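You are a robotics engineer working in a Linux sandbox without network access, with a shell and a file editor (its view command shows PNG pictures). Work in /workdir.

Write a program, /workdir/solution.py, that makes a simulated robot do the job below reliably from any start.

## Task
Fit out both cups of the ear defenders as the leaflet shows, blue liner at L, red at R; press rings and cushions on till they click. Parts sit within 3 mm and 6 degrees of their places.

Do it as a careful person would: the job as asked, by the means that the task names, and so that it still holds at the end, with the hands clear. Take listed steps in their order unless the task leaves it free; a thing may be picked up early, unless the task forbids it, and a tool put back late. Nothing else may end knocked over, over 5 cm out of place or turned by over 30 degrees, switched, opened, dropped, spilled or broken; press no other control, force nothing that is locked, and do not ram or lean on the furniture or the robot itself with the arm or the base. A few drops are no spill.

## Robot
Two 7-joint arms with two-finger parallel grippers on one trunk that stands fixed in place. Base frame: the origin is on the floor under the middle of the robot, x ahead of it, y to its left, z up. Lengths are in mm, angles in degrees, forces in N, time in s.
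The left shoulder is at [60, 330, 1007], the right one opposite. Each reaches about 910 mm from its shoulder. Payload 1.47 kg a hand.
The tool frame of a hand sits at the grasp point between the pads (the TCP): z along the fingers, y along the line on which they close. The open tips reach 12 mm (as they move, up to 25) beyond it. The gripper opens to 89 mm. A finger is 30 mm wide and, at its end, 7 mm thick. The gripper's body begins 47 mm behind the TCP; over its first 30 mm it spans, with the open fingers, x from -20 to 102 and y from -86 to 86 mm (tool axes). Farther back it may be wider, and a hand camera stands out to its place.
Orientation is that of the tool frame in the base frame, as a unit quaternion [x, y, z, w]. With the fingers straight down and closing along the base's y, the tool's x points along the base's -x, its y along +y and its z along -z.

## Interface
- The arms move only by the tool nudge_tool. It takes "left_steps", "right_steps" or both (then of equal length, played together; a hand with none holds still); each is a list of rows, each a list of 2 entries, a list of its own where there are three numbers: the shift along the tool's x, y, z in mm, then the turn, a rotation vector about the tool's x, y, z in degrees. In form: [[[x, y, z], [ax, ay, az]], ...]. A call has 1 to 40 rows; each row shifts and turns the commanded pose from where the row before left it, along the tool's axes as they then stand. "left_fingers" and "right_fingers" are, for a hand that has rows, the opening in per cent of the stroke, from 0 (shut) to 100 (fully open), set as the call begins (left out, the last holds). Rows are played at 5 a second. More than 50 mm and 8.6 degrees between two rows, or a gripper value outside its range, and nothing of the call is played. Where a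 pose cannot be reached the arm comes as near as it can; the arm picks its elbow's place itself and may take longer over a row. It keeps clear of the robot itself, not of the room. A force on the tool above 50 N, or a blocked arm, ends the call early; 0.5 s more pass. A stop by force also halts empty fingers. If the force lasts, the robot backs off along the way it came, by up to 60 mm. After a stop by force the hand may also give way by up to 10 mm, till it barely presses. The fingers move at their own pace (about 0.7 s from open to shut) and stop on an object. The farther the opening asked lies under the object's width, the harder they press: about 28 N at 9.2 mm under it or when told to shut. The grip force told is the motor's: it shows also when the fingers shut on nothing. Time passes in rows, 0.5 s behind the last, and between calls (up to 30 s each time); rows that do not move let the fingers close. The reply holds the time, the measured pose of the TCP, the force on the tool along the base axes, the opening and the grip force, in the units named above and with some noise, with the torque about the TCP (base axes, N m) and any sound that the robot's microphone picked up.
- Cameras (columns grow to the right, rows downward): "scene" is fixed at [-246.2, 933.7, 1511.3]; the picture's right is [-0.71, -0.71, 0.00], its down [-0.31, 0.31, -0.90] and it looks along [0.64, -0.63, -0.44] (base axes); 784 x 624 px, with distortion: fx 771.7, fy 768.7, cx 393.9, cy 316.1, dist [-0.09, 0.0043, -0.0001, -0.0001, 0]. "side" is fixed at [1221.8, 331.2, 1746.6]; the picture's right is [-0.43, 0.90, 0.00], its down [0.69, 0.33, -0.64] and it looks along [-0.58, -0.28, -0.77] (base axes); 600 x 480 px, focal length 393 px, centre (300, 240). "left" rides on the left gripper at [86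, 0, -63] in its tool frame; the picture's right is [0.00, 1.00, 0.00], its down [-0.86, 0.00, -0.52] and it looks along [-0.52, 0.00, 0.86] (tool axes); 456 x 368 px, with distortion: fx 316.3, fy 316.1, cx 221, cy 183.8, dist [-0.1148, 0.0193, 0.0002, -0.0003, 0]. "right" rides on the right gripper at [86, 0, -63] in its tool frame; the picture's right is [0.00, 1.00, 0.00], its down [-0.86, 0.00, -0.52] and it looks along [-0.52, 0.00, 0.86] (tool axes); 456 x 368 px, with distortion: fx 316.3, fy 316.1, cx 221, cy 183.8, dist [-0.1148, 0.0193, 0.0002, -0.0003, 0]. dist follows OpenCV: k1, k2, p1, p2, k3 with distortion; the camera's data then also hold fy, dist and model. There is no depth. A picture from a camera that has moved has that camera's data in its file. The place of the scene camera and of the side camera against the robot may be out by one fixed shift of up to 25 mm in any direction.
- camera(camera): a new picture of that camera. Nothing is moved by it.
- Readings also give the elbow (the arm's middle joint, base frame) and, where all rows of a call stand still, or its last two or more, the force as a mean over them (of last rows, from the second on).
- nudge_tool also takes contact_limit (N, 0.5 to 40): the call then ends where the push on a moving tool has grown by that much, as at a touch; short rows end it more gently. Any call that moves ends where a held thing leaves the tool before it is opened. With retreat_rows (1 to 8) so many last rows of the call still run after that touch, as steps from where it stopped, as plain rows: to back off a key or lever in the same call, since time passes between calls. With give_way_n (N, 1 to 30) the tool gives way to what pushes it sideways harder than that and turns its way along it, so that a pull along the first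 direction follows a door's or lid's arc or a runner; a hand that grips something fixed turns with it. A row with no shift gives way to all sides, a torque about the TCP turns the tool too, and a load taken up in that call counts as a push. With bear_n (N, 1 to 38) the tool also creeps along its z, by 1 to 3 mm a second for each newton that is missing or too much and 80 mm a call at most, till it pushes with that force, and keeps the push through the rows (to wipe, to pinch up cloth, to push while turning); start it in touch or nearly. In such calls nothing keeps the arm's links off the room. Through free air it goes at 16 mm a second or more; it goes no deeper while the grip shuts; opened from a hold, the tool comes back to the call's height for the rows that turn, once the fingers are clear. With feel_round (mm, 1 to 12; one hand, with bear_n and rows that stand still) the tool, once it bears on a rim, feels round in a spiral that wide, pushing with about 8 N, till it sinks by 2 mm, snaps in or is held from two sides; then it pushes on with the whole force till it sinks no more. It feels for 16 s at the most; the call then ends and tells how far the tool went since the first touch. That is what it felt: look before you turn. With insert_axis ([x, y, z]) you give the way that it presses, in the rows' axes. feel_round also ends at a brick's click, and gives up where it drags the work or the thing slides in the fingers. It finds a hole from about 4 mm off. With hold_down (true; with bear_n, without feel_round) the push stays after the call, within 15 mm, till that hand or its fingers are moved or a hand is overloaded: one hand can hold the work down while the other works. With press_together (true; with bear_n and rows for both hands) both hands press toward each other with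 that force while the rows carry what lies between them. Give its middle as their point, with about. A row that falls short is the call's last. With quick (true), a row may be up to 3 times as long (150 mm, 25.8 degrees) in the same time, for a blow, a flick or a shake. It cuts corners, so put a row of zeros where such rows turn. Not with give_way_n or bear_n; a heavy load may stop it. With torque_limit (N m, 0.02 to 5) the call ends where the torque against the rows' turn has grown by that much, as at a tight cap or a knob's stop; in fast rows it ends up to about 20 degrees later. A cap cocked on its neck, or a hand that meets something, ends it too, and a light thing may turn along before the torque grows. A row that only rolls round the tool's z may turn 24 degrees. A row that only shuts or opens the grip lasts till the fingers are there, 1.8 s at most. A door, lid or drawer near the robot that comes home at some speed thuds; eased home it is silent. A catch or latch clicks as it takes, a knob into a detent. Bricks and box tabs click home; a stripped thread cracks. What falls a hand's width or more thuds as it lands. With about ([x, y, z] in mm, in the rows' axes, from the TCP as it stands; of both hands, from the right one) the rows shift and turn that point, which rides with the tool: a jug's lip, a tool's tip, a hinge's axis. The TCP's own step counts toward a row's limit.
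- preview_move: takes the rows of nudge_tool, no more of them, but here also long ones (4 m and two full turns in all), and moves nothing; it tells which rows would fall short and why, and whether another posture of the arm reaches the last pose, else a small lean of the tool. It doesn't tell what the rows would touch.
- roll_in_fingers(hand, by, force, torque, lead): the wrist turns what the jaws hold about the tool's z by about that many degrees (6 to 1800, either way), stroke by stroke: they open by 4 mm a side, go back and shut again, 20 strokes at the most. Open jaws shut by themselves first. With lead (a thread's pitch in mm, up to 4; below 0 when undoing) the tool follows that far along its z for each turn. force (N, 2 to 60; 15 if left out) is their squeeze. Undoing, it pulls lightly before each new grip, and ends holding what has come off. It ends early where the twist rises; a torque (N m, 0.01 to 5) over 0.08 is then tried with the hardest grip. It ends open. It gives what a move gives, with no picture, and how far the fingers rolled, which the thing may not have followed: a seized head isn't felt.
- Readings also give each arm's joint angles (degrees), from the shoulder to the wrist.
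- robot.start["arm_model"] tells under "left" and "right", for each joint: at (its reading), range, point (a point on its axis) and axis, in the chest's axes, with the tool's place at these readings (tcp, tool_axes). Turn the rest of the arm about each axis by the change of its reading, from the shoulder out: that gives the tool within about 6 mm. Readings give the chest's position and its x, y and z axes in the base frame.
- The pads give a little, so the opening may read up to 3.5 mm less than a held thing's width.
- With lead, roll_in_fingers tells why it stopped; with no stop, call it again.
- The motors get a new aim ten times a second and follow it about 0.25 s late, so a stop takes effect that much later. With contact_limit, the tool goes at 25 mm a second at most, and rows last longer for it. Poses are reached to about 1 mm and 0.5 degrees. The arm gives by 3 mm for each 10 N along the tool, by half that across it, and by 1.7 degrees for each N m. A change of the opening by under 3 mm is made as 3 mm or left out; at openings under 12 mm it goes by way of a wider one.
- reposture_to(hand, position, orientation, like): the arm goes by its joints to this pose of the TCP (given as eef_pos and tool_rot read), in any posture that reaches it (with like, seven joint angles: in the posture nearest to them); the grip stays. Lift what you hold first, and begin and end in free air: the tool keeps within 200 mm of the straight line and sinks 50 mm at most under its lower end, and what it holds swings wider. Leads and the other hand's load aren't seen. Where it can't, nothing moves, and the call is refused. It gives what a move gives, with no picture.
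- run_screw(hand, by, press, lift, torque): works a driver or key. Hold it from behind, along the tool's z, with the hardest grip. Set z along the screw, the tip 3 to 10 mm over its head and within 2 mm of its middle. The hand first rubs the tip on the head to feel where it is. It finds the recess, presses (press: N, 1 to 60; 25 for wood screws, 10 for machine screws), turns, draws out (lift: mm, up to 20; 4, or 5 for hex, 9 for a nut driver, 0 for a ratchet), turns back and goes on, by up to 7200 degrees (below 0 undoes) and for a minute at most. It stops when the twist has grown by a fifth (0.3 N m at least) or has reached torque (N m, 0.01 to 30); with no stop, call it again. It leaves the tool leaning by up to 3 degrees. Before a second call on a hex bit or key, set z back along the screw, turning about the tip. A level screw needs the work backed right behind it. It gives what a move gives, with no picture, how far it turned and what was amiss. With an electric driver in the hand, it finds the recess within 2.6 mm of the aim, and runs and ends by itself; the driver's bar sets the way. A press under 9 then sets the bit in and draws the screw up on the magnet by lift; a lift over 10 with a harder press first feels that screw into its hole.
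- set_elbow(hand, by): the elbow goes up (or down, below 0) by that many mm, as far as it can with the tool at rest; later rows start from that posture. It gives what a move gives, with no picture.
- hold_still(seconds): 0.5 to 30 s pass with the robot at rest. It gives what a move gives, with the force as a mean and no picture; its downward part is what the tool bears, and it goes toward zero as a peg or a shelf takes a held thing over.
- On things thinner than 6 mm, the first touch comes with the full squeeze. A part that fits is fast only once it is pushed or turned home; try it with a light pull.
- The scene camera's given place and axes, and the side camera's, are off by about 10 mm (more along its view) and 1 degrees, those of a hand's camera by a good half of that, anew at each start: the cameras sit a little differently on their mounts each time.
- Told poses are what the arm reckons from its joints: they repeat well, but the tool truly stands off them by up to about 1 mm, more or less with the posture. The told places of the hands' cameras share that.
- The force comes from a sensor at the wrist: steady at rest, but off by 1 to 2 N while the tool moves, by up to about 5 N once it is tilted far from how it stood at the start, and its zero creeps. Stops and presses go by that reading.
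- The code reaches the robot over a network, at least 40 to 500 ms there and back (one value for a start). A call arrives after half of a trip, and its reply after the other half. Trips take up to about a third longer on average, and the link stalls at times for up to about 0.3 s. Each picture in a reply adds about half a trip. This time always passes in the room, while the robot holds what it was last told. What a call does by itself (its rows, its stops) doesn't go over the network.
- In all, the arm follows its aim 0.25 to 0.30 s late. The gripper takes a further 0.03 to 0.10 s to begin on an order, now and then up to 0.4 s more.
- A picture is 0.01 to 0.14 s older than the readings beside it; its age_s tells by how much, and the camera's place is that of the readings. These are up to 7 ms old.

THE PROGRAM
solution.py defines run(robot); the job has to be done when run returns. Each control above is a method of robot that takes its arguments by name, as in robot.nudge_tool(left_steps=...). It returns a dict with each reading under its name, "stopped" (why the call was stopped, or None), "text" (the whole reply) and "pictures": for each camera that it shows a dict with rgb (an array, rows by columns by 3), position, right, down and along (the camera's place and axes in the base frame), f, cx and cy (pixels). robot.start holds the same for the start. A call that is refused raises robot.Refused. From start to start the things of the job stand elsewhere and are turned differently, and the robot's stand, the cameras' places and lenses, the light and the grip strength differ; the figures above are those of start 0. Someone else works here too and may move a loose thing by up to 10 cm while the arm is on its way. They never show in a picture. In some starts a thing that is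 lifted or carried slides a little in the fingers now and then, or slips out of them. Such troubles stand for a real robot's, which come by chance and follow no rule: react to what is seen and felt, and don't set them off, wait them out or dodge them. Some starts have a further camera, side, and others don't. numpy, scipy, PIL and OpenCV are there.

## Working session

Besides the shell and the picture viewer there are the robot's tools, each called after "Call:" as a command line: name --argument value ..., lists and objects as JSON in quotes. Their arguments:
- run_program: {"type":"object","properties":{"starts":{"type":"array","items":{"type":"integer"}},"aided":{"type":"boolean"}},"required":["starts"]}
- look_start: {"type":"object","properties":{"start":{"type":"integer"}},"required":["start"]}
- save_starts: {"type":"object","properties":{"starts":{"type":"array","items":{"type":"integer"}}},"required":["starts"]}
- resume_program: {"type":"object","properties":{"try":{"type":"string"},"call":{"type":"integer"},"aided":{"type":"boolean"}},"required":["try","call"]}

Start 0 reads:
clock: 0.0
left_eef_pos: [382.0, 568.7, 1080.5]
left_tool_rot: [0.0, 1.0, 0.0, 0.001]
left_contact_force: [0.0, 0.0, 0.0]
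left_moment: [0.0, 0.0, 0.0]
left_opening: 88.7
left_grasp_force: 0.2
left_joint angles: [-47.5, -15.4, 9.3, 114.1, 2.5, 81.1, 141.1]
left_elbow: [48.0, 304.1, 1303.0]
right_eef_pos: [386.6, -255.0, 1104.9]
right_tool_rot: [0.001, 1.0, 0.0, 0.001]
right_contact_force: [0.0, 0.0, 0.0]
right_moment: [0.0, 0.0, 0.0]
right_opening: 88.7
right_grasp_force: 0.0
right_joint angles: [75.4, -41.3, -40.4, 118.5, -25.5, 94.7, -139.4]
right_elbow: [52.0, -497.1, 1253.0]
chest position: [0.0, 0.1, 1006.9]
chest axes: [[1.0, -0.0004, 0.0], [0.0004, 1.0, 0.0], [0.0, 0.0, 1.0]]
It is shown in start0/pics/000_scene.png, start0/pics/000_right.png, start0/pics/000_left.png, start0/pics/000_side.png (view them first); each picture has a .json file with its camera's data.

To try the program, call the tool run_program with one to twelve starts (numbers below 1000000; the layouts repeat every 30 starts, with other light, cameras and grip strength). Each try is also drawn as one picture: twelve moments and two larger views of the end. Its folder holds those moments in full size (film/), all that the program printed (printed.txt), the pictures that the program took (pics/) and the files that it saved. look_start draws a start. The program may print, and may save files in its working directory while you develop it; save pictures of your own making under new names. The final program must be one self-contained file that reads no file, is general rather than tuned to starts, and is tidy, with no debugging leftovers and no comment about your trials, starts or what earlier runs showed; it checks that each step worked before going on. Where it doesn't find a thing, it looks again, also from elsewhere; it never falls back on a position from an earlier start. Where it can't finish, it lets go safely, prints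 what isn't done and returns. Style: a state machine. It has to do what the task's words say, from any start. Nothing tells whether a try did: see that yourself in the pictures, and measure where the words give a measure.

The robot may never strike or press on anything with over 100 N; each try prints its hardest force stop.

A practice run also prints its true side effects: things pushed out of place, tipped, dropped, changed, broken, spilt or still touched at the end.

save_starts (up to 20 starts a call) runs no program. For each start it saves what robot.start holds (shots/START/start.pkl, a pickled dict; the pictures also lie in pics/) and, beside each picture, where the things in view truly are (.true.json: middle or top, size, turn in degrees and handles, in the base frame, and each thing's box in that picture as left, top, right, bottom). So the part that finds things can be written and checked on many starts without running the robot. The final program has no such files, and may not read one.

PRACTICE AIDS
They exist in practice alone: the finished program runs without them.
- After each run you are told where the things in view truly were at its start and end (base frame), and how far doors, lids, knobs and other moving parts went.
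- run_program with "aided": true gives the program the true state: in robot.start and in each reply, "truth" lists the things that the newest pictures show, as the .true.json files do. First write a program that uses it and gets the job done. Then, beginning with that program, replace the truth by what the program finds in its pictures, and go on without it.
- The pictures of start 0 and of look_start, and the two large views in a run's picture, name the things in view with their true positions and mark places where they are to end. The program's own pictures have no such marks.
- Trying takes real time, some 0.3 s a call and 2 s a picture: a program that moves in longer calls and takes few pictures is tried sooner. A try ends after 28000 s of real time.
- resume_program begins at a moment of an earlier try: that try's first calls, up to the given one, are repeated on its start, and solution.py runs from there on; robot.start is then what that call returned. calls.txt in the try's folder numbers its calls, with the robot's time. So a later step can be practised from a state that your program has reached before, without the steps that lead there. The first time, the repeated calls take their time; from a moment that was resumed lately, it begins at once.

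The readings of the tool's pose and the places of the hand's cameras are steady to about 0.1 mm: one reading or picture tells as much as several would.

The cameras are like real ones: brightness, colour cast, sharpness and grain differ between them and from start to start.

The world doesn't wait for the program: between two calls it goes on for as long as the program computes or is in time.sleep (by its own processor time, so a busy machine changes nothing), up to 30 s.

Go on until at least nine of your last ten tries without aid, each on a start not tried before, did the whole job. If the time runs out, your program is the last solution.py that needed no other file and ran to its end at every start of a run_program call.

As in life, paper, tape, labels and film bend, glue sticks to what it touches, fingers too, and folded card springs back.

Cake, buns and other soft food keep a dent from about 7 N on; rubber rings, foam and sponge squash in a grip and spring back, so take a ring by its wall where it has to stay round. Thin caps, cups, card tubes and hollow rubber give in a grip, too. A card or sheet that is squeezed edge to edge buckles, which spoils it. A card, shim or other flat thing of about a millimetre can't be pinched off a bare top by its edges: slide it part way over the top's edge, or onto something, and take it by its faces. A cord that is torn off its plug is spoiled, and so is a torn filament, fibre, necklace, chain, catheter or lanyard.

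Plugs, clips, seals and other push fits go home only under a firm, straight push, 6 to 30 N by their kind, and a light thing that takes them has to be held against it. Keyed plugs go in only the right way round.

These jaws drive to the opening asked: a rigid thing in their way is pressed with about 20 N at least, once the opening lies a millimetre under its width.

```bash
cd /workdir; ls -laR . | head -60; cat start0/pics/*.json; nproc; free -g; python3 -c "import cv2, scipy, numpy; print(cv2.__version__, scipy.__version__, numpy.__version__)"
```

```text
.:
total 16
drwxr-xr-x  4 agent agent 4096 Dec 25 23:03 .
drwxr-xr-x 22 root  root  4096 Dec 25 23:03 ..
drwxr-xr-x  2 agent agent 4096 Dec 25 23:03 pics
drwxr-xr-x  3 agent agent 4096 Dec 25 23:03 start0

./pics:
total 8
drwxr-xr-x 2 agent agent 4096 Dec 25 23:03 .
drwxr-xr-x 4 agent agent 4096 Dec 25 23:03 ..

./start0:
total 12
drwxr-xr-x 3 agent agent 4096 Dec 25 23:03 .
drwxr-xr-x 4 agent agent 4096 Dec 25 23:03 ..
drwxr-xr-x 2 agent agent 4096 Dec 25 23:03 pics

./start0/pics:
total 1512
drwxr-xr-x 2 agent agent   4096 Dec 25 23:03 .
drwxr-xr-x 3 agent agent   4096 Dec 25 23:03 ..
-rw-r--r-- 1 agent agent    267 Jan  1  1970 000_left.json
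-rw-r--r-- 1 agent agent 181977 Jan  1  1970 000_left.png
-rw-r--r-- 1 agent agent    270 Jan  1  1970 000_right.json
-rw-r--r-- 1 agent agent 220204 Jan  1  1970 000_right.png
-rw-r--r-- 1 agent agent    275 Jan  1  1970 000_scene.json
-rw-r--r-- 1 agent agent 669782 Jan  1  1970 000_scene.png
-rw-r--r-- 1 agent agent    197 Jan  1  1970 000_side.json
-rw-r--r-- 1 agent agent 442847 Jan  1  1970 000_side.png
{"position": [296.2, 569.2, 1144.0], "right": [-0.0004, 1.0, 0.0002], "down": [0.8542, 0.0003, 0.52], "along": [0.52, 0.0004, -0.8542], "f": 316.3, "cx": 221.0, "cy": 183.8, "fy": 316.1, "dist": [-0.1148, 0.0193, 0.0002, -0.0003, 0], "model": "radial", "age_s": 0.04}{"position": [300.0, -254.9, 1168.3], "right": [0.0014, 1.0, -0.0003], "down": [0.8536, -0.001, 0.521], "along": [0.521, -0.001, -0.8536], "f": 316.3, "cx": 221.0, "cy": 183.8, "fy": 316.1, "dist": [-0.1148, 0.0193, 0.0002, -0.0003, 0], "model": "radial", "age_s": 0.04}{"position": [-246.2, 933.7, 1511.3], "right": [-0.7062, -0.708, 0.0], "down": [-0.3127, 0.3119, -0.8972], "along": [0.6352, -0.6336, -0.4416], "f": 771.7, "cx": 393.9, "cy": 316.1, "fy": 768.7, "dist": [-0.09, 0.0043, -0.0001, -0.0001, 0], "model": "radial", "age_s": 0.044}{"position": [1221.8, 331.2, 1746.6], "right": [-0.4343, 0.9007, 0.0], "down": [0.6924, 0.3339, -0.6396], "along": [-0.5761, -0.2778, -0.7687], "f": 393.0, "cx": 300.0, "cy": 240.0, "age_s": 0.035}2
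               total        used        free      shared  buff/cache   available
Mem:               3           0           3           0           0           3
Swap:              0           0           0
4.12.0 1.16.1 2.3.5
```

View /workdir/start0/pics/000_scene.png

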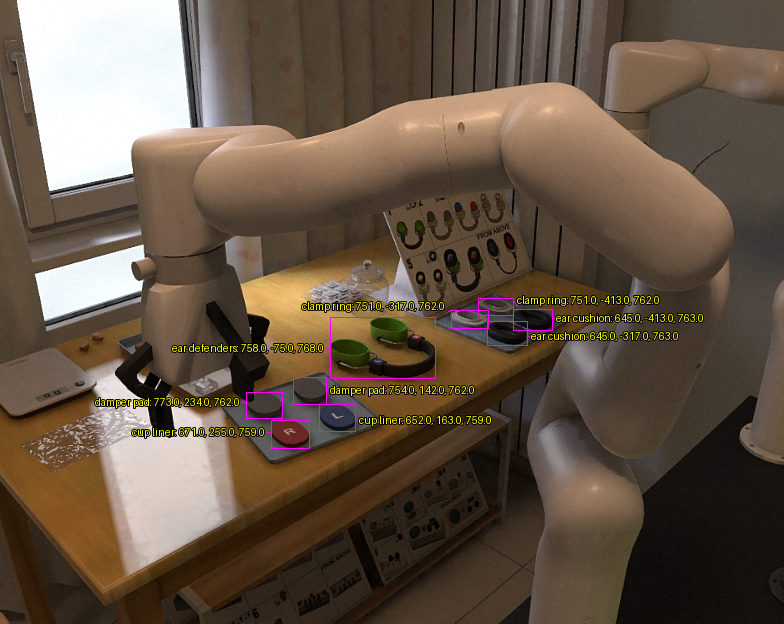

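View /workdir/start0/pics/000_right.png

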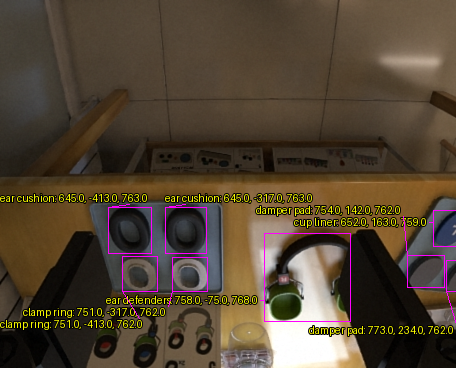

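View /workdir/start0/pics/000_left.png

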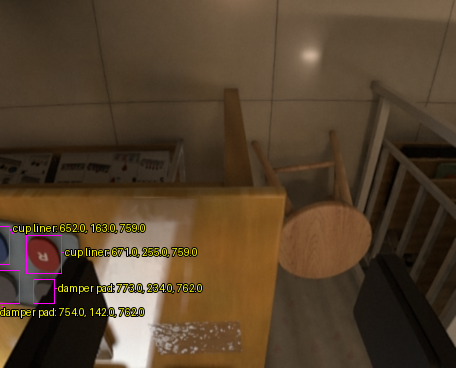

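View /workdir/start0/pics/000_side.png

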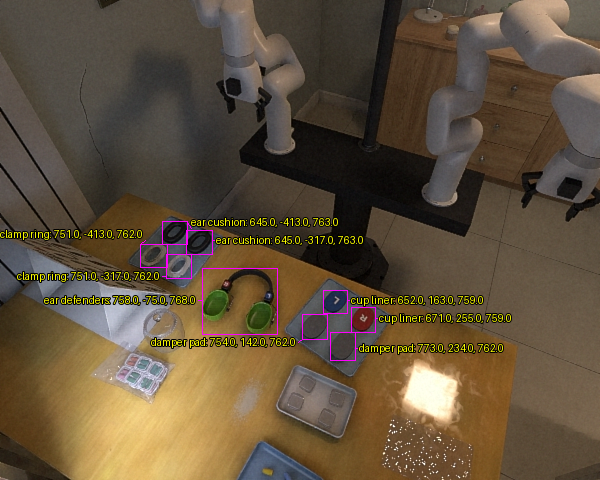

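Call:
save_starts --starts '[0,1,2,3,4,5,6,7,8,9,10,11,12,13,14,15,16,17,18,19]'

```text
shots/0: start.pkl, pics/000_scene.true.json, pics/000_right.true.json, pics/000_left.true.json, pics/000_side.true.json
shots/1: start.pkl, pics/000_scene.true.json, pics/000_right.true.json, pics/000_left.true.json, pics/000_side.true.json
shots/2: start.pkl, pics/000_scene.true.json, pics/000_right.true.json, pics/000_left.true.json, pics/000_side.true.json
shots/3: start.pkl, pics/000_scene.true.json, pics/000_right.true.json, pics/000_left.true.json, pics/000_side.true.json
shots/4: start.pkl, pics/000_scene.true.json, pics/000_right.true.json, pics/000_left.true.json, pics/000_side.true.json
shots/5: start.pkl, pics/000_scene.true.json, pics/000_right.true.json, pics/000_left.true.json, pics/000_side.true.json
shots/6: start.pkl, pics/000_scene.true.json, pics/000_right.true.json, pics/000_left.true.json, pics/000_side.true.json
shots/7: start.pkl, pics/000_scene.true.json, pics/000_right.true.json, pics/000_left.true.json, pics/000_side.true.json
shots/8: start.pkl, pics/000_scene.true.json, pics/000_right.true.json, pics/000_left.true.json, pics/000_side.true.json
shots/9: start.pkl, pics/000_scene.true.json, pics/000_right.true.json, pics/000_left.true.json, pics/000_side.true.json
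shots/10: start.pkl, pics/000_scene.true.json, pics/000_right.true.json, pics/000_left.true.json, pics/000_side.true.json
shots/11: start.pkl, pics/000_scene.true.json, pics/000_right.true.json, pics/000_left.true.json, pics/000_side.true.json
shots/12: start.pkl, pics/000_scene.true.json, pics/000_right.true.json, pics/000_left.true.json, pics/000_side.true.json
shots/13: start.pkl, pics/000_scene.true.json, pics/000_right.true.json, pics/000_left.true.json, pics/000_side.true.json
shots/14: start.pkl, pics/000_scene.true.json, pics/000_right.true.json, pics/000_left.true.json, pics/000_side.true.json
shots/15: start.pkl, pics/000_scene.true.json, pics/000_right.true.json, pics/000_left.true.json, pics/000_side.true.json
shots/16: start.pkl, pics/000_scene.true.json, pics/000_right.true.json, pics/000_left.true.json, pics/000_side.true.json
shots/17: start.pkl, pics/000_scene.true.json, pics/000_right.true.json, pics/000_left.true.json, pics/000_side.true.json
shots/18: start.pkl, pics/000_scene.true.json, pics/000_right.true.json, pics/000_left.true.json, pics/000_side.true.json
shots/19: start.pkl, pics/000_scene.true.json, pics/000_right.true.json, pics/000_left.true.json, pics/000_side.true.json
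```

Call:
save_starts --starts '[20,21,22,23,24,25,26,27,28,29]'

```text
shots/20: start.pkl, pics/000_scene.true.json, pics/000_right.true.json, pics/000_left.true.json, pics/000_side.true.json
shots/21: start.pkl, pics/000_scene.true.json, pics/000_right.true.json, pics/000_left.true.json, pics/000_side.true.json
shots/22: start.pkl, pics/000_scene.true.json, pics/000_right.true.json, pics/000_left.true.json, pics/000_side.true.json
shots/23: start.pkl, pics/000_scene.true.json, pics/000_right.true.json, pics/000_left.true.json, pics/000_side.true.json
shots/24: start.pkl, pics/000_scene.true.json, pics/000_right.true.json, pics/000_left.true.json, pics/000_side.true.json
shots/25: start.pkl, pics/000_scene.true.json, pics/000_right.true.json, pics/000_left.true.json, pics/000_side.true.json
shots/26: start.pkl, pics/000_scene.true.json, pics/000_right.true.json, pics/000_left.true.json, pics/000_side.true.json
shots/27: start.pkl, pics/000_scene.true.json, pics/000_right.true.json, pics/000_left.true.json, pics/000_side.true.json
shots/28: start.pkl, pics/000_scene.true.json, pics/000_right.true.json, pics/000_left.true.json, pics/000_side.true.json
shots/29: start.pkl, pics/000_scene.true.json, pics/000_right.true.json, pics/000_left.true.json, pics/000_side.true.json
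```

```bash
cd /workdir; ls shots/0 shots/0/pics shots/1/pics; cat shots/0/pics/000_scene.true.json; echo; python3 -c "
import pickle
d=pickle.load(open('shots/0/start.pkl','rb'))
for k,v in d.items():
    if k=='pictures':
        for c,p in v.items(): print(c,{a:(b if a!='rgb' else b.shape) for a,b in p.items()})
    else: print(k,':',v)
"
```

```text
shots/0:
pics
start.pkl

shots/0/pics:
000_left.json
000_left.png
000_left.true.json
000_right.json
000_right.png
000_right.true.json
000_scene.json
000_scene.png
000_scene.true.json
000_side.json
000_side.png
000_side.true.json

shots/1/pics:
000_left.json
000_left.png
000_left.true.json
000_right.json
000_right.png
000_right.true.json
000_scene.json
000_scene.png
000_scene.true.json
000_side.json
000_side.png
000_side.true.json
{"time_s": 0.0, "things": [{"name": "ear defenders", "centre": [758.0, -75.0, 768.0], "size": [210.0, 193.0, 36.0], "yaw": -82.0, "tilt": 0, "foot_top_z": [750.0, 786.0], "box": [330, 317, 435, 378]}, {"name": "damper pad", "centre": [773.0, 234.0, 762.0], "size": [56.0, 78.0, 16.0], "yaw": -97.0, "tilt": 0, "foot_top_z": [754.0, 770.0], "box": [246, 392, 282, 418]}, {"name": "cup liner", "centre": [652.0, 163.0, 759.0], "size": [56.0, 78.0, 10.0], "yaw": -104.0, "tilt": 0, "foot_top_z": [754.0, 764.0], "box": [319, 404, 355, 431]}, {"name": "damper pad", "centre": [754.0, 142.0, 762.0], "size": [56.0, 78.0, 16.0], "yaw": -104.0, "tilt": 0, "foot_top_z": [754.0, 770.0], "box": [293, 377, 326, 404]}, {"name": "cup liner", "centre": [671.0, 255.0, 759.0], "size": [56.0, 78.0, 10.0], "yaw": -98.0, "tilt": 0, "foot_top_z": [754.0, 764.0], "box": [271, 420, 309, 448]}, {"name": "clamp ring", "centre": [751.0, -317.0, 762.0], "size": [64.0, 86.0, 16.0], "yaw": -87.0, "tilt": 0, "foot_top_z": [754.0,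 769.0], "box": [451, 310, 488, 328]}, {"name": "ear cushion", "centre": [645.0, -317.0, 763.0], "size": [68.0, 90.0, 18.0], "yaw": -92.0, "tilt": 0, "foot_top_z": [754.0, 772.0], "box": [487, 321, 527, 345]}, {"name": "clamp ring", "centre": [751.0, -413.0, 762.0], "size": [64.0, 86.0, 16.0], "yaw": -92.0, "tilt": 0, "foot_top_z": [754.0, 769.0], "box": [478, 298, 513, 315]}, {"name": "ear cushion", "centre": [645.0, -413.0, 763.0], "size": [68.0, 90.0, 18.0], "yaw": -88.0, "tilt": 0, "foot_top_z": [754.0, 772.0], "box": [513, 309, 552, 330]}]}
stopped : None
text : clock: 0.0
left_eef_pos: [382.0, 568.7, 1080.5]
left_tool_rot: [0.0, 1.0, 0.0, 0.001]
left_contact_force: [0.0, 0.0, 0.0]
left_moment: [0.0, 0.0, 0.0]
left_opening: 88.7
left_grasp_force: 0.2
left_joint angles: [-47.5, -15.4, 9.3, 114.1, 2.5, 81.1, 141.1]
left_elbow: [48.0, 304.1, 1303.0]
right_eef_pos: [386.6, -255.0, 1104.9]
right_tool_rot: [0.001, 1.0, 0.0, 0.001]
right_contact_force: [0.0, 0.0, 0.0]
right_moment: [0.0, 0.0, 0.0]
right_opening: 88.7
right_grasp_force: 0.0
right_joint angles: [75.4, -41.3, -40.4, 118.5, -25.5, 94.7, -139.4]
right_elbow: [52.0, -497.1, 1253.0]
chest position: [0.0, 0.1, 1006.9]
chest axes: [[1.0, -0.0004, 0.0], [0.0004, 1.0, 0.0], [0.0, 0.0, 1.0]]
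clock : 0.0
left_eef_pos : [382.0, 568.7, 1080.5]
left_tool_rot : [0.0, 1.0, 0.0, 0.001]
left_contact_force : [0.0, 0.0, 0.0]
left_moment : [0.0, 0.0, 0.0]
left_opening : 88.7
left_grasp_force : 0.2
left_joint angles : [-47.5, -15.4, 9.3, 114.1, 2.5, 81.1, 141.1]
left_elbow : [48.0, 304.1, 1303.0]
right_eef_pos : [386.6, -255.0, 1104.9]
right_tool_rot : [0.001, 1.0, 0.0, 0.001]
right_contact_force : [0.0, 0.0, 0.0]
right_moment : [0.0, 0.0, 0.0]
right_opening : 88.7
right_grasp_force : 0.0
right_joint angles : [75.4, -41.3, -40.4, 118.5, -25.5, 94.7, -139.4]
right_elbow : [52.0, -497.1, 1253.0]
chest position : [0.0, 0.1, 1006.9]
chest axes : [[1.0, -0.0004, 0.0], [0.0004, 1.0, 0.0], [0.0, 0.0, 1.0]]
scene {'position': array([-246.2,  933.7, 1511.3]), 'right': array([-0.7062, -0.708 ,  0.    ]), 'down': array([-0.3127,  0.3119, -0.8972]), 'along': array([ 0.6352, -0.6336, -0.4416]), 'f': 771.7, 'cx': 393.9, 'cy': 316.1, 'fy': 768.7, 'dist': array([-0.09  ,  0.0043, -0.0001, -0.0001,  0.    ]), 'model': 'radial', 'age_s': 0.044, 'rgb': (624, 784, 3)}
right {'position': array([ 300. , -254.9, 1168.3]), 'right': array([ 1.4e-03,  1.0e+00, -3.0e-04]), 'down': array([ 0.8536, -0.001 ,  0.521 ]), 'along': array([ 0.521 , -0.001 , -0.8536]), 'f': 316.3, 'cx': 221.0, 'cy': 183.8, 'fy': 316.1, 'dist': array([-0.1148,  0.0193,  0.0002, -0.0003,  0.    ]), 'model': 'radial', 'age_s': 0.04, 'rgb': (368, 456, 3)}
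left {'position': array([ 296.2,  569.2, 1144. ]), 'right': array([-4.e-04,  1.e+00,  2.e-04]), 'down': array([8.542e-01, 3.000e-04, 5.200e-01]), 'along': array([ 5.200e-01,  4.000e-04, -8.542e-01]), 'f': 316.3, 'cx': 221.0, 'cy': 183.8, 'fy': 316.1, 'dist': array([-0.1148,  0.0193,  0.0002, -0.0003,  0.    ]), 'model': 'radial', 'age_s': 0.04, 'rgb': (368, 456, 3)}
side {'position': array([1221.8,  331.2, 1746.6]), 'right': array([-0.4343,  0.9007,  0.    ]), 'down': array([ 0.6924,  0.3339, -0.6396]), 'along': array([-0.5761, -0.2778, -0.7687]), 'f': 393.0, 'cx': 300.0, 'cy': 240.0, 'age_s': 0.035, 'rgb': (480, 600, 3)}
arm_model : {'left': {'at': [-47.5, -15.4, 9.31, 114.05, 2.54, 81.08, 141.09], 'range': [[-175.0, 175.0], [-116.0, 118.0], [-175.0, 175.0], [-3.0, 181.0], [-175.0, 175.0], [-95.0, 178.0], [-175.0, 175.0]], 'point': [[60.0, 330.0, 0.0], [60.0, 330.0, 0.0], [7.4, 272.6, 282.5], [47.4, 303.7, 296.2], [322.2, 521.1, 320.1], [322.2, 521.1, 320.1], [381.5, 568.8, 223.3]], 'axis': [[0.0, 0.0, -1.0], [-0.7372, 0.6756, 0.0], [0.1794, 0.1958, -0.9641], [-0.6221, 0.7817, 0.043], [-0.769, -0.6205, 0.1536], [-0.628, 0.7782, -0.0009], [-0.0018, -0.0003, 1.0]], 'slides': [False, False, False, False, False, False, False], 'tcp': [381.8, 568.9, 73.5], 'tool_axes': [[-1.0, 0.0, -0.0018], [0.0, 1.0, 0.0003], [0.0018, 0.0003, -1.0]]}, 'right': {'at': [75.4, -41.32, -40.42, 118.52, -25.54, 94.68, -139.39], 'range': [[-175.0, 175.0], [-116.0, 118.0], [-175.0, 175.0], [-3.0, 181.0], [-175.0, 175.0], [-95.0, 178.0], [-175.0, 175.0]], 'point': [[60.0, -330.0, 0.0], [60.0, -330.0, 0.0], [11.2, -517.2, 220.0], [51.7, -496.8, 246.4], [328.4, -304.0, 344.7], [328.4, -304.0, 344.7], [386.4, -254.6, 247.8]], 'axis': [[0.0, 0.0, 1.0], [-0.9677, 0.252, 0.0], [-0.1664, -0.639, 0.751], [-0.6141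, 0.6631, 0.4281], [0.7574, 0.6477, 0.0832], [-0.6498, 0.7601, -0.0017], [0.0024, -0.0002, -1.0]], 'slides': [False, False, False, False, False, False, False], 'tcp': [386.7, -254.7, 98.0], 'tool_axes': [[-1.0, 0.0014, -0.0024], [0.0014, 1.0, -0.0002], [0.0024, -0.0002, -1.0]]}}
```

```bash
cd /workdir; python3 -c "
import pickle, json, glob
for s in range(30):
    d=pickle.load(open(f'shots/{s}/start.pkl','rb'))
    print('---',s,list(d['pictures']),d['left_eef_pos'],d['right_eef_pos'],d['chest position'], d['left_tool_rot'], d['right_tool_rot'], d['chest axes'][0])
    th={}
    for f in glob.glob(f'shots/{s}/pics/*.true.json'):
        for t in json.load(open(f))['things']:
            th[(t['name'],tuple(t['centre']))]=t
    for k in sorted(th):
        t=th[k]; print('   ',t['name'],t['centre'],t['size'],t['yaw'],t['tilt'],t['foot_top_z'],{a:b for a,b in t.items() if a not in ('name','centre','size','yaw','tilt','foot_top_z','box')} or '')
" > truth_all.txt; head -150 truth_all.txt
```

```text
--- 0 ['scene', 'right', 'left', 'side'] [382.0, 568.7, 1080.5] [386.6, -255.0, 1104.9] [0.0, 0.1, 1006.9] [0.0, 1.0, 0.0, 0.001] [0.001, 1.0, 0.0, 0.001] [1.0, -0.0004, 0.0]
    clamp ring [751.0, -413.0, 762.0] [64.0, 86.0, 16.0] -92.0 0 [754.0, 769.0] 
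    clamp ring [751.0, -317.0, 762.0] [64.0, 86.0, 16.0] -87.0 0 [754.0, 769.0] 
    cup liner [652.0, 163.0, 759.0] [56.0, 78.0, 10.0] -104.0 0 [754.0, 764.0] 
    cup liner [671.0, 255.0, 759.0] [56.0, 78.0, 10.0] -98.0 0 [754.0, 764.0] 
    damper pad [754.0, 142.0, 762.0] [56.0, 78.0, 16.0] -104.0 0 [754.0, 770.0] 
    damper pad [773.0, 234.0, 762.0] [56.0, 78.0, 16.0] -97.0 0 [754.0, 770.0] 
    ear cushion [645.0, -413.0, 763.0] [68.0, 90.0, 18.0] -88.0 0 [754.0, 772.0] 
    ear cushion [645.0, -317.0, 763.0] [68.0, 90.0, 18.0] -92.0 0 [754.0, 772.0] 
    ear defenders [758.0, -75.0, 768.0] [210.0, 193.0, 36.0] -82.0 0 [750.0, 786.0] 
--- 1 ['scene', 'right', 'left', 'side'] [348.2, 608.2, 1042.6] [435.9, -156.0, 1046.0] [0.0, -0.2, 1006.9] [0.0, 1.0, 0.0, 0.0] [0.0, 1.0, 0.0, 0.0] [1.0, -0.0004, 0.0]
    clamp ring [700.0, -300.0, 762.0] [64.0, 86.0, 16.0] -95.0 0 [754.0, 769.0] 
    clamp ring [706.0, -205.0, 762.0] [64.0, 86.0, 16.0] -90.0 0 [754.0, 769.0] 
    cup liner [630.0, 316.0, 759.0] [56.0, 78.0, 10.0] -85.0 0 [754.0, 764.0] 
    cup liner [634.0, 222.0, 759.0] [56.0, 78.0, 10.0] -91.0 0 [754.0, 764.0] 
    cushion tray [650.0, -250.0, 755.0] [220.0, 220.0, 11.0] -93.0 0 [750.0, 761.0] 
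    damper pad [734.0, 320.0, 762.0] [56.0, 78.0, 16.0] -84.0 0 [754.0, 770.0] 
    damper pad [738.0, 226.0, 762.0] [56.0, 78.0, 16.0] -91.0 0 [754.0, 770.0] 
    ear cushion [595.0, -295.0, 763.0] [68.0, 90.0, 18.0] -91.0 0 [754.0, 772.0] 
    ear cushion [600.0, -199.0, 763.0] [68.0, 90.0, 18.0] -95.0 0 [754.0, 772.0] 
    ear defenders [712.0, 12.0, 768.0] [210.0, 193.0, 36.0] -82.0 0 [750.0, 786.0] 
--- 2 ['scene', 'right', 'left', 'side'] [341.6, 615.0, 1065.6] [363.8, -590.8, 1022.5] [0.0, 0.1, 1007.0] [0.0, 1.0, 0.0, 0.0] [0.0, 1.0, 0.0, 0.0] [1.0, -0.0004, 0.0]Traceback (most recent call last):
  File "<string>", line 11, in <module>
    t=th[k]; print('   ',t['name'],t['centre'],t['size'],t['yaw'],t['tilt'],t['foot_top_z'],{a:b for a,b in t.items() if a not in ('name','centre','size','yaw','tilt','foot_top_z','box')} or '')
                                               ~^^^^^^^^
KeyError: 'size'
```

```bash
cd /workdir; mkdir -p view; python3 -c "
import cv2, numpy as np
for k,cam,sz in (('side','side',(600,480)),('scene','scene',(600,480))):
  for g in range(0,30,6):
    ims=[]
    for s in range(g,g+6):
        im=cv2.imread(f'shots/{s}/pics/000_{cam}.png')
        im=np.zeros((480,600,3),np.uint8) if im is None else cv2.resize(im,sz)
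        cv2.putText(im,str(s),(5,25),0,1,(0,255,255),2)
        ims.append(im)
    cv2.imwrite(f'view/{cam}_{g}.png',np.vstack([np.hstack(ims[:3]),np.hstack(ims[3:])]))
"
```

```text
(no output)
```

```bash
cd /workdir; cat shots/2/pics/000_side.true.json; echo; python3 -c "
import pickle, json, glob
for s in range(30):
    d=pickle.load(open(f'shots/{s}/start.pkl','rb'))
    print('---',s,list(d['pictures']),d['left_eef_pos'],d['right_eef_pos'],d['chest position'])
    th={}
    for f in glob.glob(f'shots/{s}/pics/*.true.json'):
        for t in json.load(open(f))['things']:
            th[(t['name'],tuple(t.get('centre',t.get('top',()))))]=t
    for k in sorted(th):
        t=th[k]; print('   ',t['name'],t.get('centre'),t.get('size'),t.get('yaw'),t.get('foot_top_z'),{a:b for a,b in t.items() if a not in ('name','centre','size','yaw','tilt','foot_top_z','box')} or '')
" > truth_all.txt; grep -E "^---|defenders|tray|leaflet" truth_all.txt; cut -c1-22 truth_all.txt | grep -v '^---' | sed 's/\[.*//' | sort | uniq -c
```

```text
{"time_s": 0.0, "things": [{"name": "ear defenders", "centre": [690.0, 40.0, 768.0], "size": [210.0, 193.0, 36.0], "yaw": -97.0, "tilt": 0, "foot_top_z": [750.0, 786.0], "box": [224, 237, 336, 337]}, {"name": "damper pad", "centre": [762.0, 339.0, 762.0], "size": [56.0, 78.0, 16.0], "yaw": -81.0, "tilt": 0, "foot_top_z": [754.0, 770.0], "box": [109, 340, 151, 377]}, {"name": "cup liner", "centre": [666.0, 238.0, 759.0], "size": [56.0, 78.0, 10.0], "yaw": -88.0, "tilt": 0, "foot_top_z": [754.0, 764.0], "box": [192, 344, 232, 382]}, {"name": "damper pad", "centre": [770.0, 246.0, 762.0], "size": [56.0, 78.0, 16.0], "yaw": -88.0, "tilt": 0, "foot_top_z": [754.0, 770.0], "box": [154, 308, 193, 344]}, {"name": "cup liner", "centre": [659.0, 331.0, 759.0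], "size": [56.0, 78.0, 10.0], "yaw": -82.0, "tilt": 0, "foot_top_z": [754.0, 764.0], "box": [147, 378, 190, 417]}, {"name": "clamp ring", "centre": [745.0, -183.0, 762.0], "size": [64.0, 86.0, 16.0], "yaw": -81.0, "tilt": 0, "foot_top_z": [754.0, 769.0], "box": [335, 209, 375, 237]}, {"name": "ear cushion", "centre": [640.0, -194.0, 763.0], "size": [68.0, 90.0, 18.0], "yaw": -86.0, "tilt": 0, "foot_top_z": [754.0, 772.0], "box": [374, 230, 418, 266]}, {"name": "clamp ring", "centre": [756.0, -278.0, 762.0], "size": [64.0, 86.0, 16.0], "yaw": -86.0, "tilt": 0, "foot_top_z": [754.0, 769.0], "box": [364, 186, 402, 213]}, {"name": "ear cushion", "centre": [651.0, -290.0, 763.0], "size": [68.0, 90.0, 18.0], "yaw": -82.0, "tilt": 0, "foot_top_z": [754.0, 772.0], "box": [402, 206, 446, 239]}, {"name": "ceiling light switch", "centre": [279.0, -698.0, 1302.0], "moves": "turns", "axis": [-1.0, 0.0, 0.0], "pivot": [279.0, -699.0, 1302.0], "now": -6.0, "shut_open": [-6.0, 6.0]}]}
--- 0 ['scene', 'right', 'left', 'side'] [382.0, 568.7, 1080.5] [386.6, -255.0, 1104.9] [0.0, 0.1, 1006.9]
    ear defenders [758.0, -75.0, 768.0] [210.0, 193.0, 36.0] -82.0 [750.0, 786.0] 
--- 1 ['scene', 'right', 'left', 'side'] [348.2, 608.2, 1042.6] [435.9, -156.0, 1046.0] [0.0, -0.2, 1006.9]
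    cushion tray [650.0, -250.0, 755.0] [220.0, 220.0, 11.0] -93.0 [750.0, 761.0] 
    ear defenders [712.0, 12.0, 768.0] [210.0, 193.0, 36.0] -82.0 [750.0, 786.0] 
--- 2 ['scene', 'right', 'left', 'side'] [341.6, 615.0, 1065.6] [363.8, -590.8, 1022.5] [0.0, 0.1, 1007.0]
    ear defenders [690.0, 40.0, 768.0] [210.0, 193.0, 36.0] -97.0 [750.0, 786.0] 
--- 3 ['scene', 'right', 'left', 'side'] [445.5, 125.1, 1042.4] [492.1, -300.8, 1023.2] [0.0, 0.1, 1007.0]
    cushion tray [585.0, -369.0, 755.0] [220.0, 220.0, 11.0] -90.0 [750.0, 761.0] 
    ear defenders [611.0, -94.0, 768.0] [210.0, 193.0, 36.0] -104.0 [750.0, 786.0] 
    foam tray [608.0, 204.0, 755.0] [220.0, 220.0, 11.0] -87.0 [750.0, 761.0] 
    leaflet [832.0, -470.0, 883.0] [420.0, 193.0, 265.0] -90.0 [750.0, 1015.0] 
--- 4 ['scene', 'right', 'left', 'side'] [445.1, 674.0, 1008.5] [403.7, -226.5, 1087.1] [-0.1, 0.0, 1007.1]
    cushion tray [635.0, -273.0, 755.0] [220.0, 220.0, 11.0] -89.0 [750.0, 761.0] 
    ear defenders [665.0, -20.0, 768.0] [210.0, 193.0, 36.0] -87.0 [750.0, 786.0] 
--- 5 ['scene', 'right', 'left', 'side'] [416.3, 202.4, 1050.5] [365.1, -141.9, 1095.0] [0.0, -0.1, 1007.1]
    cushion tray [592.0, -255.0, 755.0] [220.0, 220.0, 11.0] -93.0 [750.0, 761.0] 
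    ear defenders [628.0, 1.0, 768.0] [210.0, 193.0, 36.0] -93.0 [750.0, 786.0] 
    foam tray [611.0, 301.0, 755.0] [220.0, 220.0, 11.0] -89.0 [750.0, 761.0] 
--- 6 ['scene', 'right', 'left', 'side'] [349.2, 607.4, 1003.8] [443.1, -132.7, 1014.5] [0.2, -0.1, 1006.9]
    cushion tray [589.0, -247.0, 755.0] [220.0, 220.0, 11.0] -91.0 [750.0, 761.0] 
    ear defenders [588.0, 6.0, 768.0] [210.0, 193.0, 36.0] -99.0 [750.0, 786.0] 
--- 7 ['scene', 'right', 'left', 'side'] [458.2, 274.4, 1006.1] [430.3, -169.0, 1059.6] [0.0, 0.0, 1007.0]
    cushion tray [683.0, -196.0, 755.0] [220.0, 220.0, 11.0] -90.0 [750.0, 761.0] 
    ear defenders [737.0, 77.0, 768.0] [210.0, 193.0, 36.0] -103.0 [750.0, 786.0] 
    foam tray [725.0, 350.0, 755.0] [220.0, 220.0, 11.0] -83.0 [750.0, 761.0] 
--- 8 ['scene', 'right', 'left', 'side'] [344.0, 612.6, 1103.1] [426.3, -179.1, 1051.5] [-0.1, -0.2, 1007.0]
    cushion tray [646.0, -241.0, 755.0] [220.0, 220.0, 11.0] -92.0 [750.0, 761.0] 
    ear defenders [702.0, 16.0, 768.0] [210.0, 193.0, 36.0] 73.0 [750.0, 786.0] 
--- 9 ['scene', 'right', 'left', 'side'] [435.3, 156.7, 1059.9] [391.3, -246.4, 1103.5] [0.0, 0.1, 1007.1]
    cushion tray [593.0, -340.0, 755.0] [220.0, 220.0, 11.0] -92.0 [750.0, 761.0] 
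    ear defenders [621.0, -88.0, 768.0] [210.0, 193.0, 36.0] -99.0 [750.0, 786.0] 
    foam tray [630.0, 169.0, 755.0] [220.0, 220.0, 11.0] -86.0 [750.0, 761.0] 
--- 10 ['scene', 'right', 'left', 'side'] [457.2, 225.7, 1061.4] [381.0, -569.8, 1107.3] [-0.1, -0.1, 1007.0]
    ear defenders [694.0, 57.0, 768.0] [210.0, 193.0, 36.0] -87.0 [750.0, 786.0] 
    foam tray [667.0, 343.0, 755.0] [220.0, 220.0, 11.0] -100.0 [750.0, 761.0] 
--- 11 ['scene', 'right', 'left', 'side'] [441.9, 235.0, 1022.3] [432.0, -167.9, 1028.0] [0.0, 0.2, 1006.9]
    cushion tray [601.0, -197.0, 755.0] [220.0, 220.0, 11.0] -88.0 [750.0, 761.0] 
    ear defenders [642.0, 56.0, 768.0] [210.0, 193.0, 36.0] 85.0 [750.0, 786.0] 
    foam tray [628.0, 296.0, 755.0] [220.0, 220.0, 11.0] -89.0 [750.0, 761.0] 
--- 12 ['scene', 'right', 'left', 'side'] [495.6, 261.3, 1005.2] [305.6, -491.0, 1075.6] [-0.1, -0.1, 1007.0]
    ear defenders [685.0, 100.0, 768.0] [210.0, 193.0, 36.0] 160.0 [750.0, 786.0] 
    foam tray [666.0, 404.0, 755.0] [220.0, 220.0, 11.0] -89.0 [750.0, 761.0] 
--- 13 ['scene', 'right', 'left', 'side'] [393.4, 244.9, 1056.5] [363.6, -146.2, 1103.0] [-0.2, -0.1, 1007.1]
    ear defenders [675.0, 45.0, 768.0] [210.0, 193.0, 36.0] 4.0 [750.0, 786.0] 
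    foam tray [634.0, 328.0, 755.0] [220.0, 220.0, 11.0] -91.0 [750.0, 761.0] 
--- 14 ['scene', 'right', 'left', 'side'] [379.8, 571.3, 1094.0] [419.0, -197.0, 1040.9] [0.1, 0.0, 1007.0]
    cushion tray [701.0, -351.0, 755.0] [220.0, 220.0, 11.0] -86.0 [750.0, 761.0] 
    ear defenders [709.0, -72.0, 768.0] [210.0, 193.0, 36.0] -1.0 [750.0, 786.0] 
--- 15 ['scene', 'right', 'left', 'side'] [441.0, 259.3, 1029.3] [288.3, -515.2, 1028.4] [-0.1, -0.1, 1006.8]
    ear defenders [712.0, 30.0, 768.0] [210.0, 193.0, 36.0] -101.0 [750.0, 786.0] 
    foam tray [729.0, 353.0, 755.0] [220.0, 220.0, 11.0] -85.0 [750.0, 761.0] 
--- 16 ['scene', 'right', 'left', 'side'] [406.8, 220.4, 1065.0] [433.7, -162.0, 1064.0] [-0.0, 0.2, 1007.1]
    cushion tray [648.0, -261.0, 755.0] [220.0, 220.0, 11.0] -93.0 [750.0, 761.0] 
    ear defenders [705.0, 16.0, 768.0] [210.0, 193.0, 36.0] -102.0 [750.0, 786.0] 
    foam tray [662.0, 305.0, 755.0] [220.0, 220.0, 11.0] -91.0 [750.0, 761.0] 
--- 17 ['scene', 'right', 'left', 'side'] [322.6, 632.4, 1048.6] [380.3, -570.4, 1070.5] [-0.0, -0.2, 1007.2]
    ear defenders [708.0, 77.0, 768.0] [210.0, 193.0, 36.0] -91.0 [750.0, 786.0] 
--- 18 ['scene', 'right', 'left', 'side'] [464.7, 650.5, 1019.0] [330.5, -625.1, 1081.4] [0.1, 0.1, 1007.1]
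    ear defenders [687.0, -29.0, 768.0] [210.0, 193.0, 36.0] -86.0 [750.0, 786.0] 
--- 19 ['scene', 'right', 'left', 'side'] [352.6, 170.2, 1104.8] [427.4, -178.4, 1078.3] [0.0, 0.0, 1006.9]
    cushion tray [651.0, -281.0, 755.0] [220.0, 220.0, 11.0] -86.0 [750.0, 761.0] 
    ear defenders [635.0, -30.0, 768.0] [210.0, 193.0, 36.0] -98.0 [750.0, 786.0] 
--- 20 ['scene', 'right', 'left', 'side'] [454.9, 662.5, 1077.9] [339.9, -616.5, 1035.5] [0.0, 0.2, 1007.1]
    ear defenders [695.0, -49.0, 768.0] [210.0, 193.0, 36.0] 14.0 [750.0, 786.0] 
--- 21 ['scene', 'right', 'left', 'side'] [386.2, 255.3, 1089.4] [432.3, -165.6, 1025.3] [0.0, 0.1, 1006.9]
    cushion tray [650.0, -192.0, 755.0] [220.0, 220.0, 11.0] -93.0 [750.0, 761.0] 
    ear defenders [680.0, 58.0, 768.0] [210.0, 193.0, 36.0] -14.0 [750.0, 786.0] 
    foam tray [646.0, 319.0, 755.0] [220.0, 220.0, 11.0] -90.0 [750.0, 761.0] 
--- 22 ['scene', 'right', 'left', 'side'] [547.9, 315.1, 999.2] [455.0, -85.6, 1038.5] [0.1, -0.1, 1006.9]
    cushion tray [650.0, -183.0, 755.0] [220.0, 220.0, 11.0] -89.0 [750.0, 761.0] 
    ear defenders [681.0, 96.0, 768.0] [210.0, 193.0, 36.0] -12.0 [750.0, 786.0] 
    foam tray [681.0, 357.0, 755.0] [220.0, 220.0, 11.0] -90.0 [750.0, 761.0] 
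    sorting tray [880.0, 380.0, 761.0] [170.0, 120.0, 22.0] -88.0 [750.0, 772.0] 
--- 23 ['scene', 'right', 'left', 'side'] [350.0, 176.0, 1097.6] [352.2, -603.7, 1013.0] [0.1, -0.0, 1007.0]
    ear defenders [656.0, 5.0, 768.0] [210.0, 193.0, 36.0] -81.0 [750.0, 786.0] 
    foam tray [613.0, 260.0, 755.0] [220.0, 220.0, 11.0] -94.0 [750.0, 761.0] 
--- 24 ['scene', 'right', 'left', 'side'] [338.2, 618.5, 1022.9] [448.5, -113.8, 1035.3] [0.1, -0.1, 1007.0]
    cushion tray [701.0, -231.0, 755.0] [220.0, 220.0, 11.0] -95.0 [750.0, 761.0] 
    ear defenders [717.0, 30.0, 768.0] [210.0, 193.0, 36.0] -104.0 [750.0, 786.0] 
--- 25 ['scene', 'right', 'left', 'side'] [388.9, 250.0, 1105.4] [448.2, -116.6, 1049.0] [0.1, 0.0, 1007.1]
    cushion tray [592.0, -198.0, 755.0] [220.0, 220.0, 11.0] -92.0 [750.0, 761.0] 
    ear defenders [640.0, 46.0, 768.0] [210.0, 193.0, 36.0] -178.0 [750.0, 786.0] 
    foam tray [629.0, 330.0, 755.0] [220.0, 220.0, 11.0] -92.0 [750.0, 761.0] 
--- 26 ['scene', 'right', 'left', 'side'] [376.5, 106.3, 1104.3] [578.0, -303.5, 1014.7] [-0.1, 0.1, 1006.7]
    cushion tray [607.0, -285.0, 755.0] [220.0, 220.0, 11.0] -90.0 [750.0, 761.0] 
    ear defenders [614.0, -34.0, 768.0] [210.0, 193.0, 36.0] 174.0 [750.0, 786.0] 
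    foam tray [611.0, 205.0, 755.0] [220.0, 220.0, 11.0] -89.0 [750.0, 761.0] 
    leaflet [832.0, -420.0, 883.0] [420.0, 193.0, 265.0] -90.0 [750.0, 1015.0] 
--- 27 ['scene', 'right', 'left', 'side'] [381.7, 87.1, 1079.1] [406.1, -221.9, 1030.1] [-0.1, -0.0, 1007.0]
    cushion tray [587.0, -319.0, 755.0] [220.0, 220.0, 11.0] -92.0 [750.0, 761.0] 
    ear defenders [648.0, -66.0, 768.0] [210.0, 193.0, 36.0] -89.0 [750.0, 786.0] 
    foam tray [605.0, 238.0, 755.0] [220.0, 220.0, 11.0] -99.0 [750.0, 761.0] 
--- 28 ['scene', 'right', 'left', 'side'] [333.9, 622.6, 1047.5] [371.2, -581.9, 1075.3] [-0.1, 0.0, 1006.9]
    ear defenders [680.0, 55.0, 768.0] [210.0, 193.0, 36.0] 173.0 [750.0, 786.0] 
--- 29 ['scene', 'right', 'left', 'side'] [433.8, 161.1, 999.4] [404.3, -225.6, 1099.5] [0.0, 0.0, 1007.0]
    cushion tray [606.0, -346.0, 755.0] [220.0, 220.0, 11.0] -91.0 [750.0, 761.0] 
    ear defenders [583.0, -66.0, 768.0] [210.0, 193.0, 36.0] -88.0 [750.0, 786.0] 
    foam tray [599.0, 176.0, 755.0] [220.0, 220.0, 11.0] -94.0 [750.0, 761.0] 
      5     case lid 
      4     ceiling light swit
     60     clamp ring 
     60     cup liner 
     19     cushion tray 
     60     damper pad 
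     60     ear cushion 
     30     ear defenders 
     17     foam tray 
      3     jar lid 
      2     knobbed jar 
      2     leaflet 
      1     sorting tray 
      3     spare case 
```

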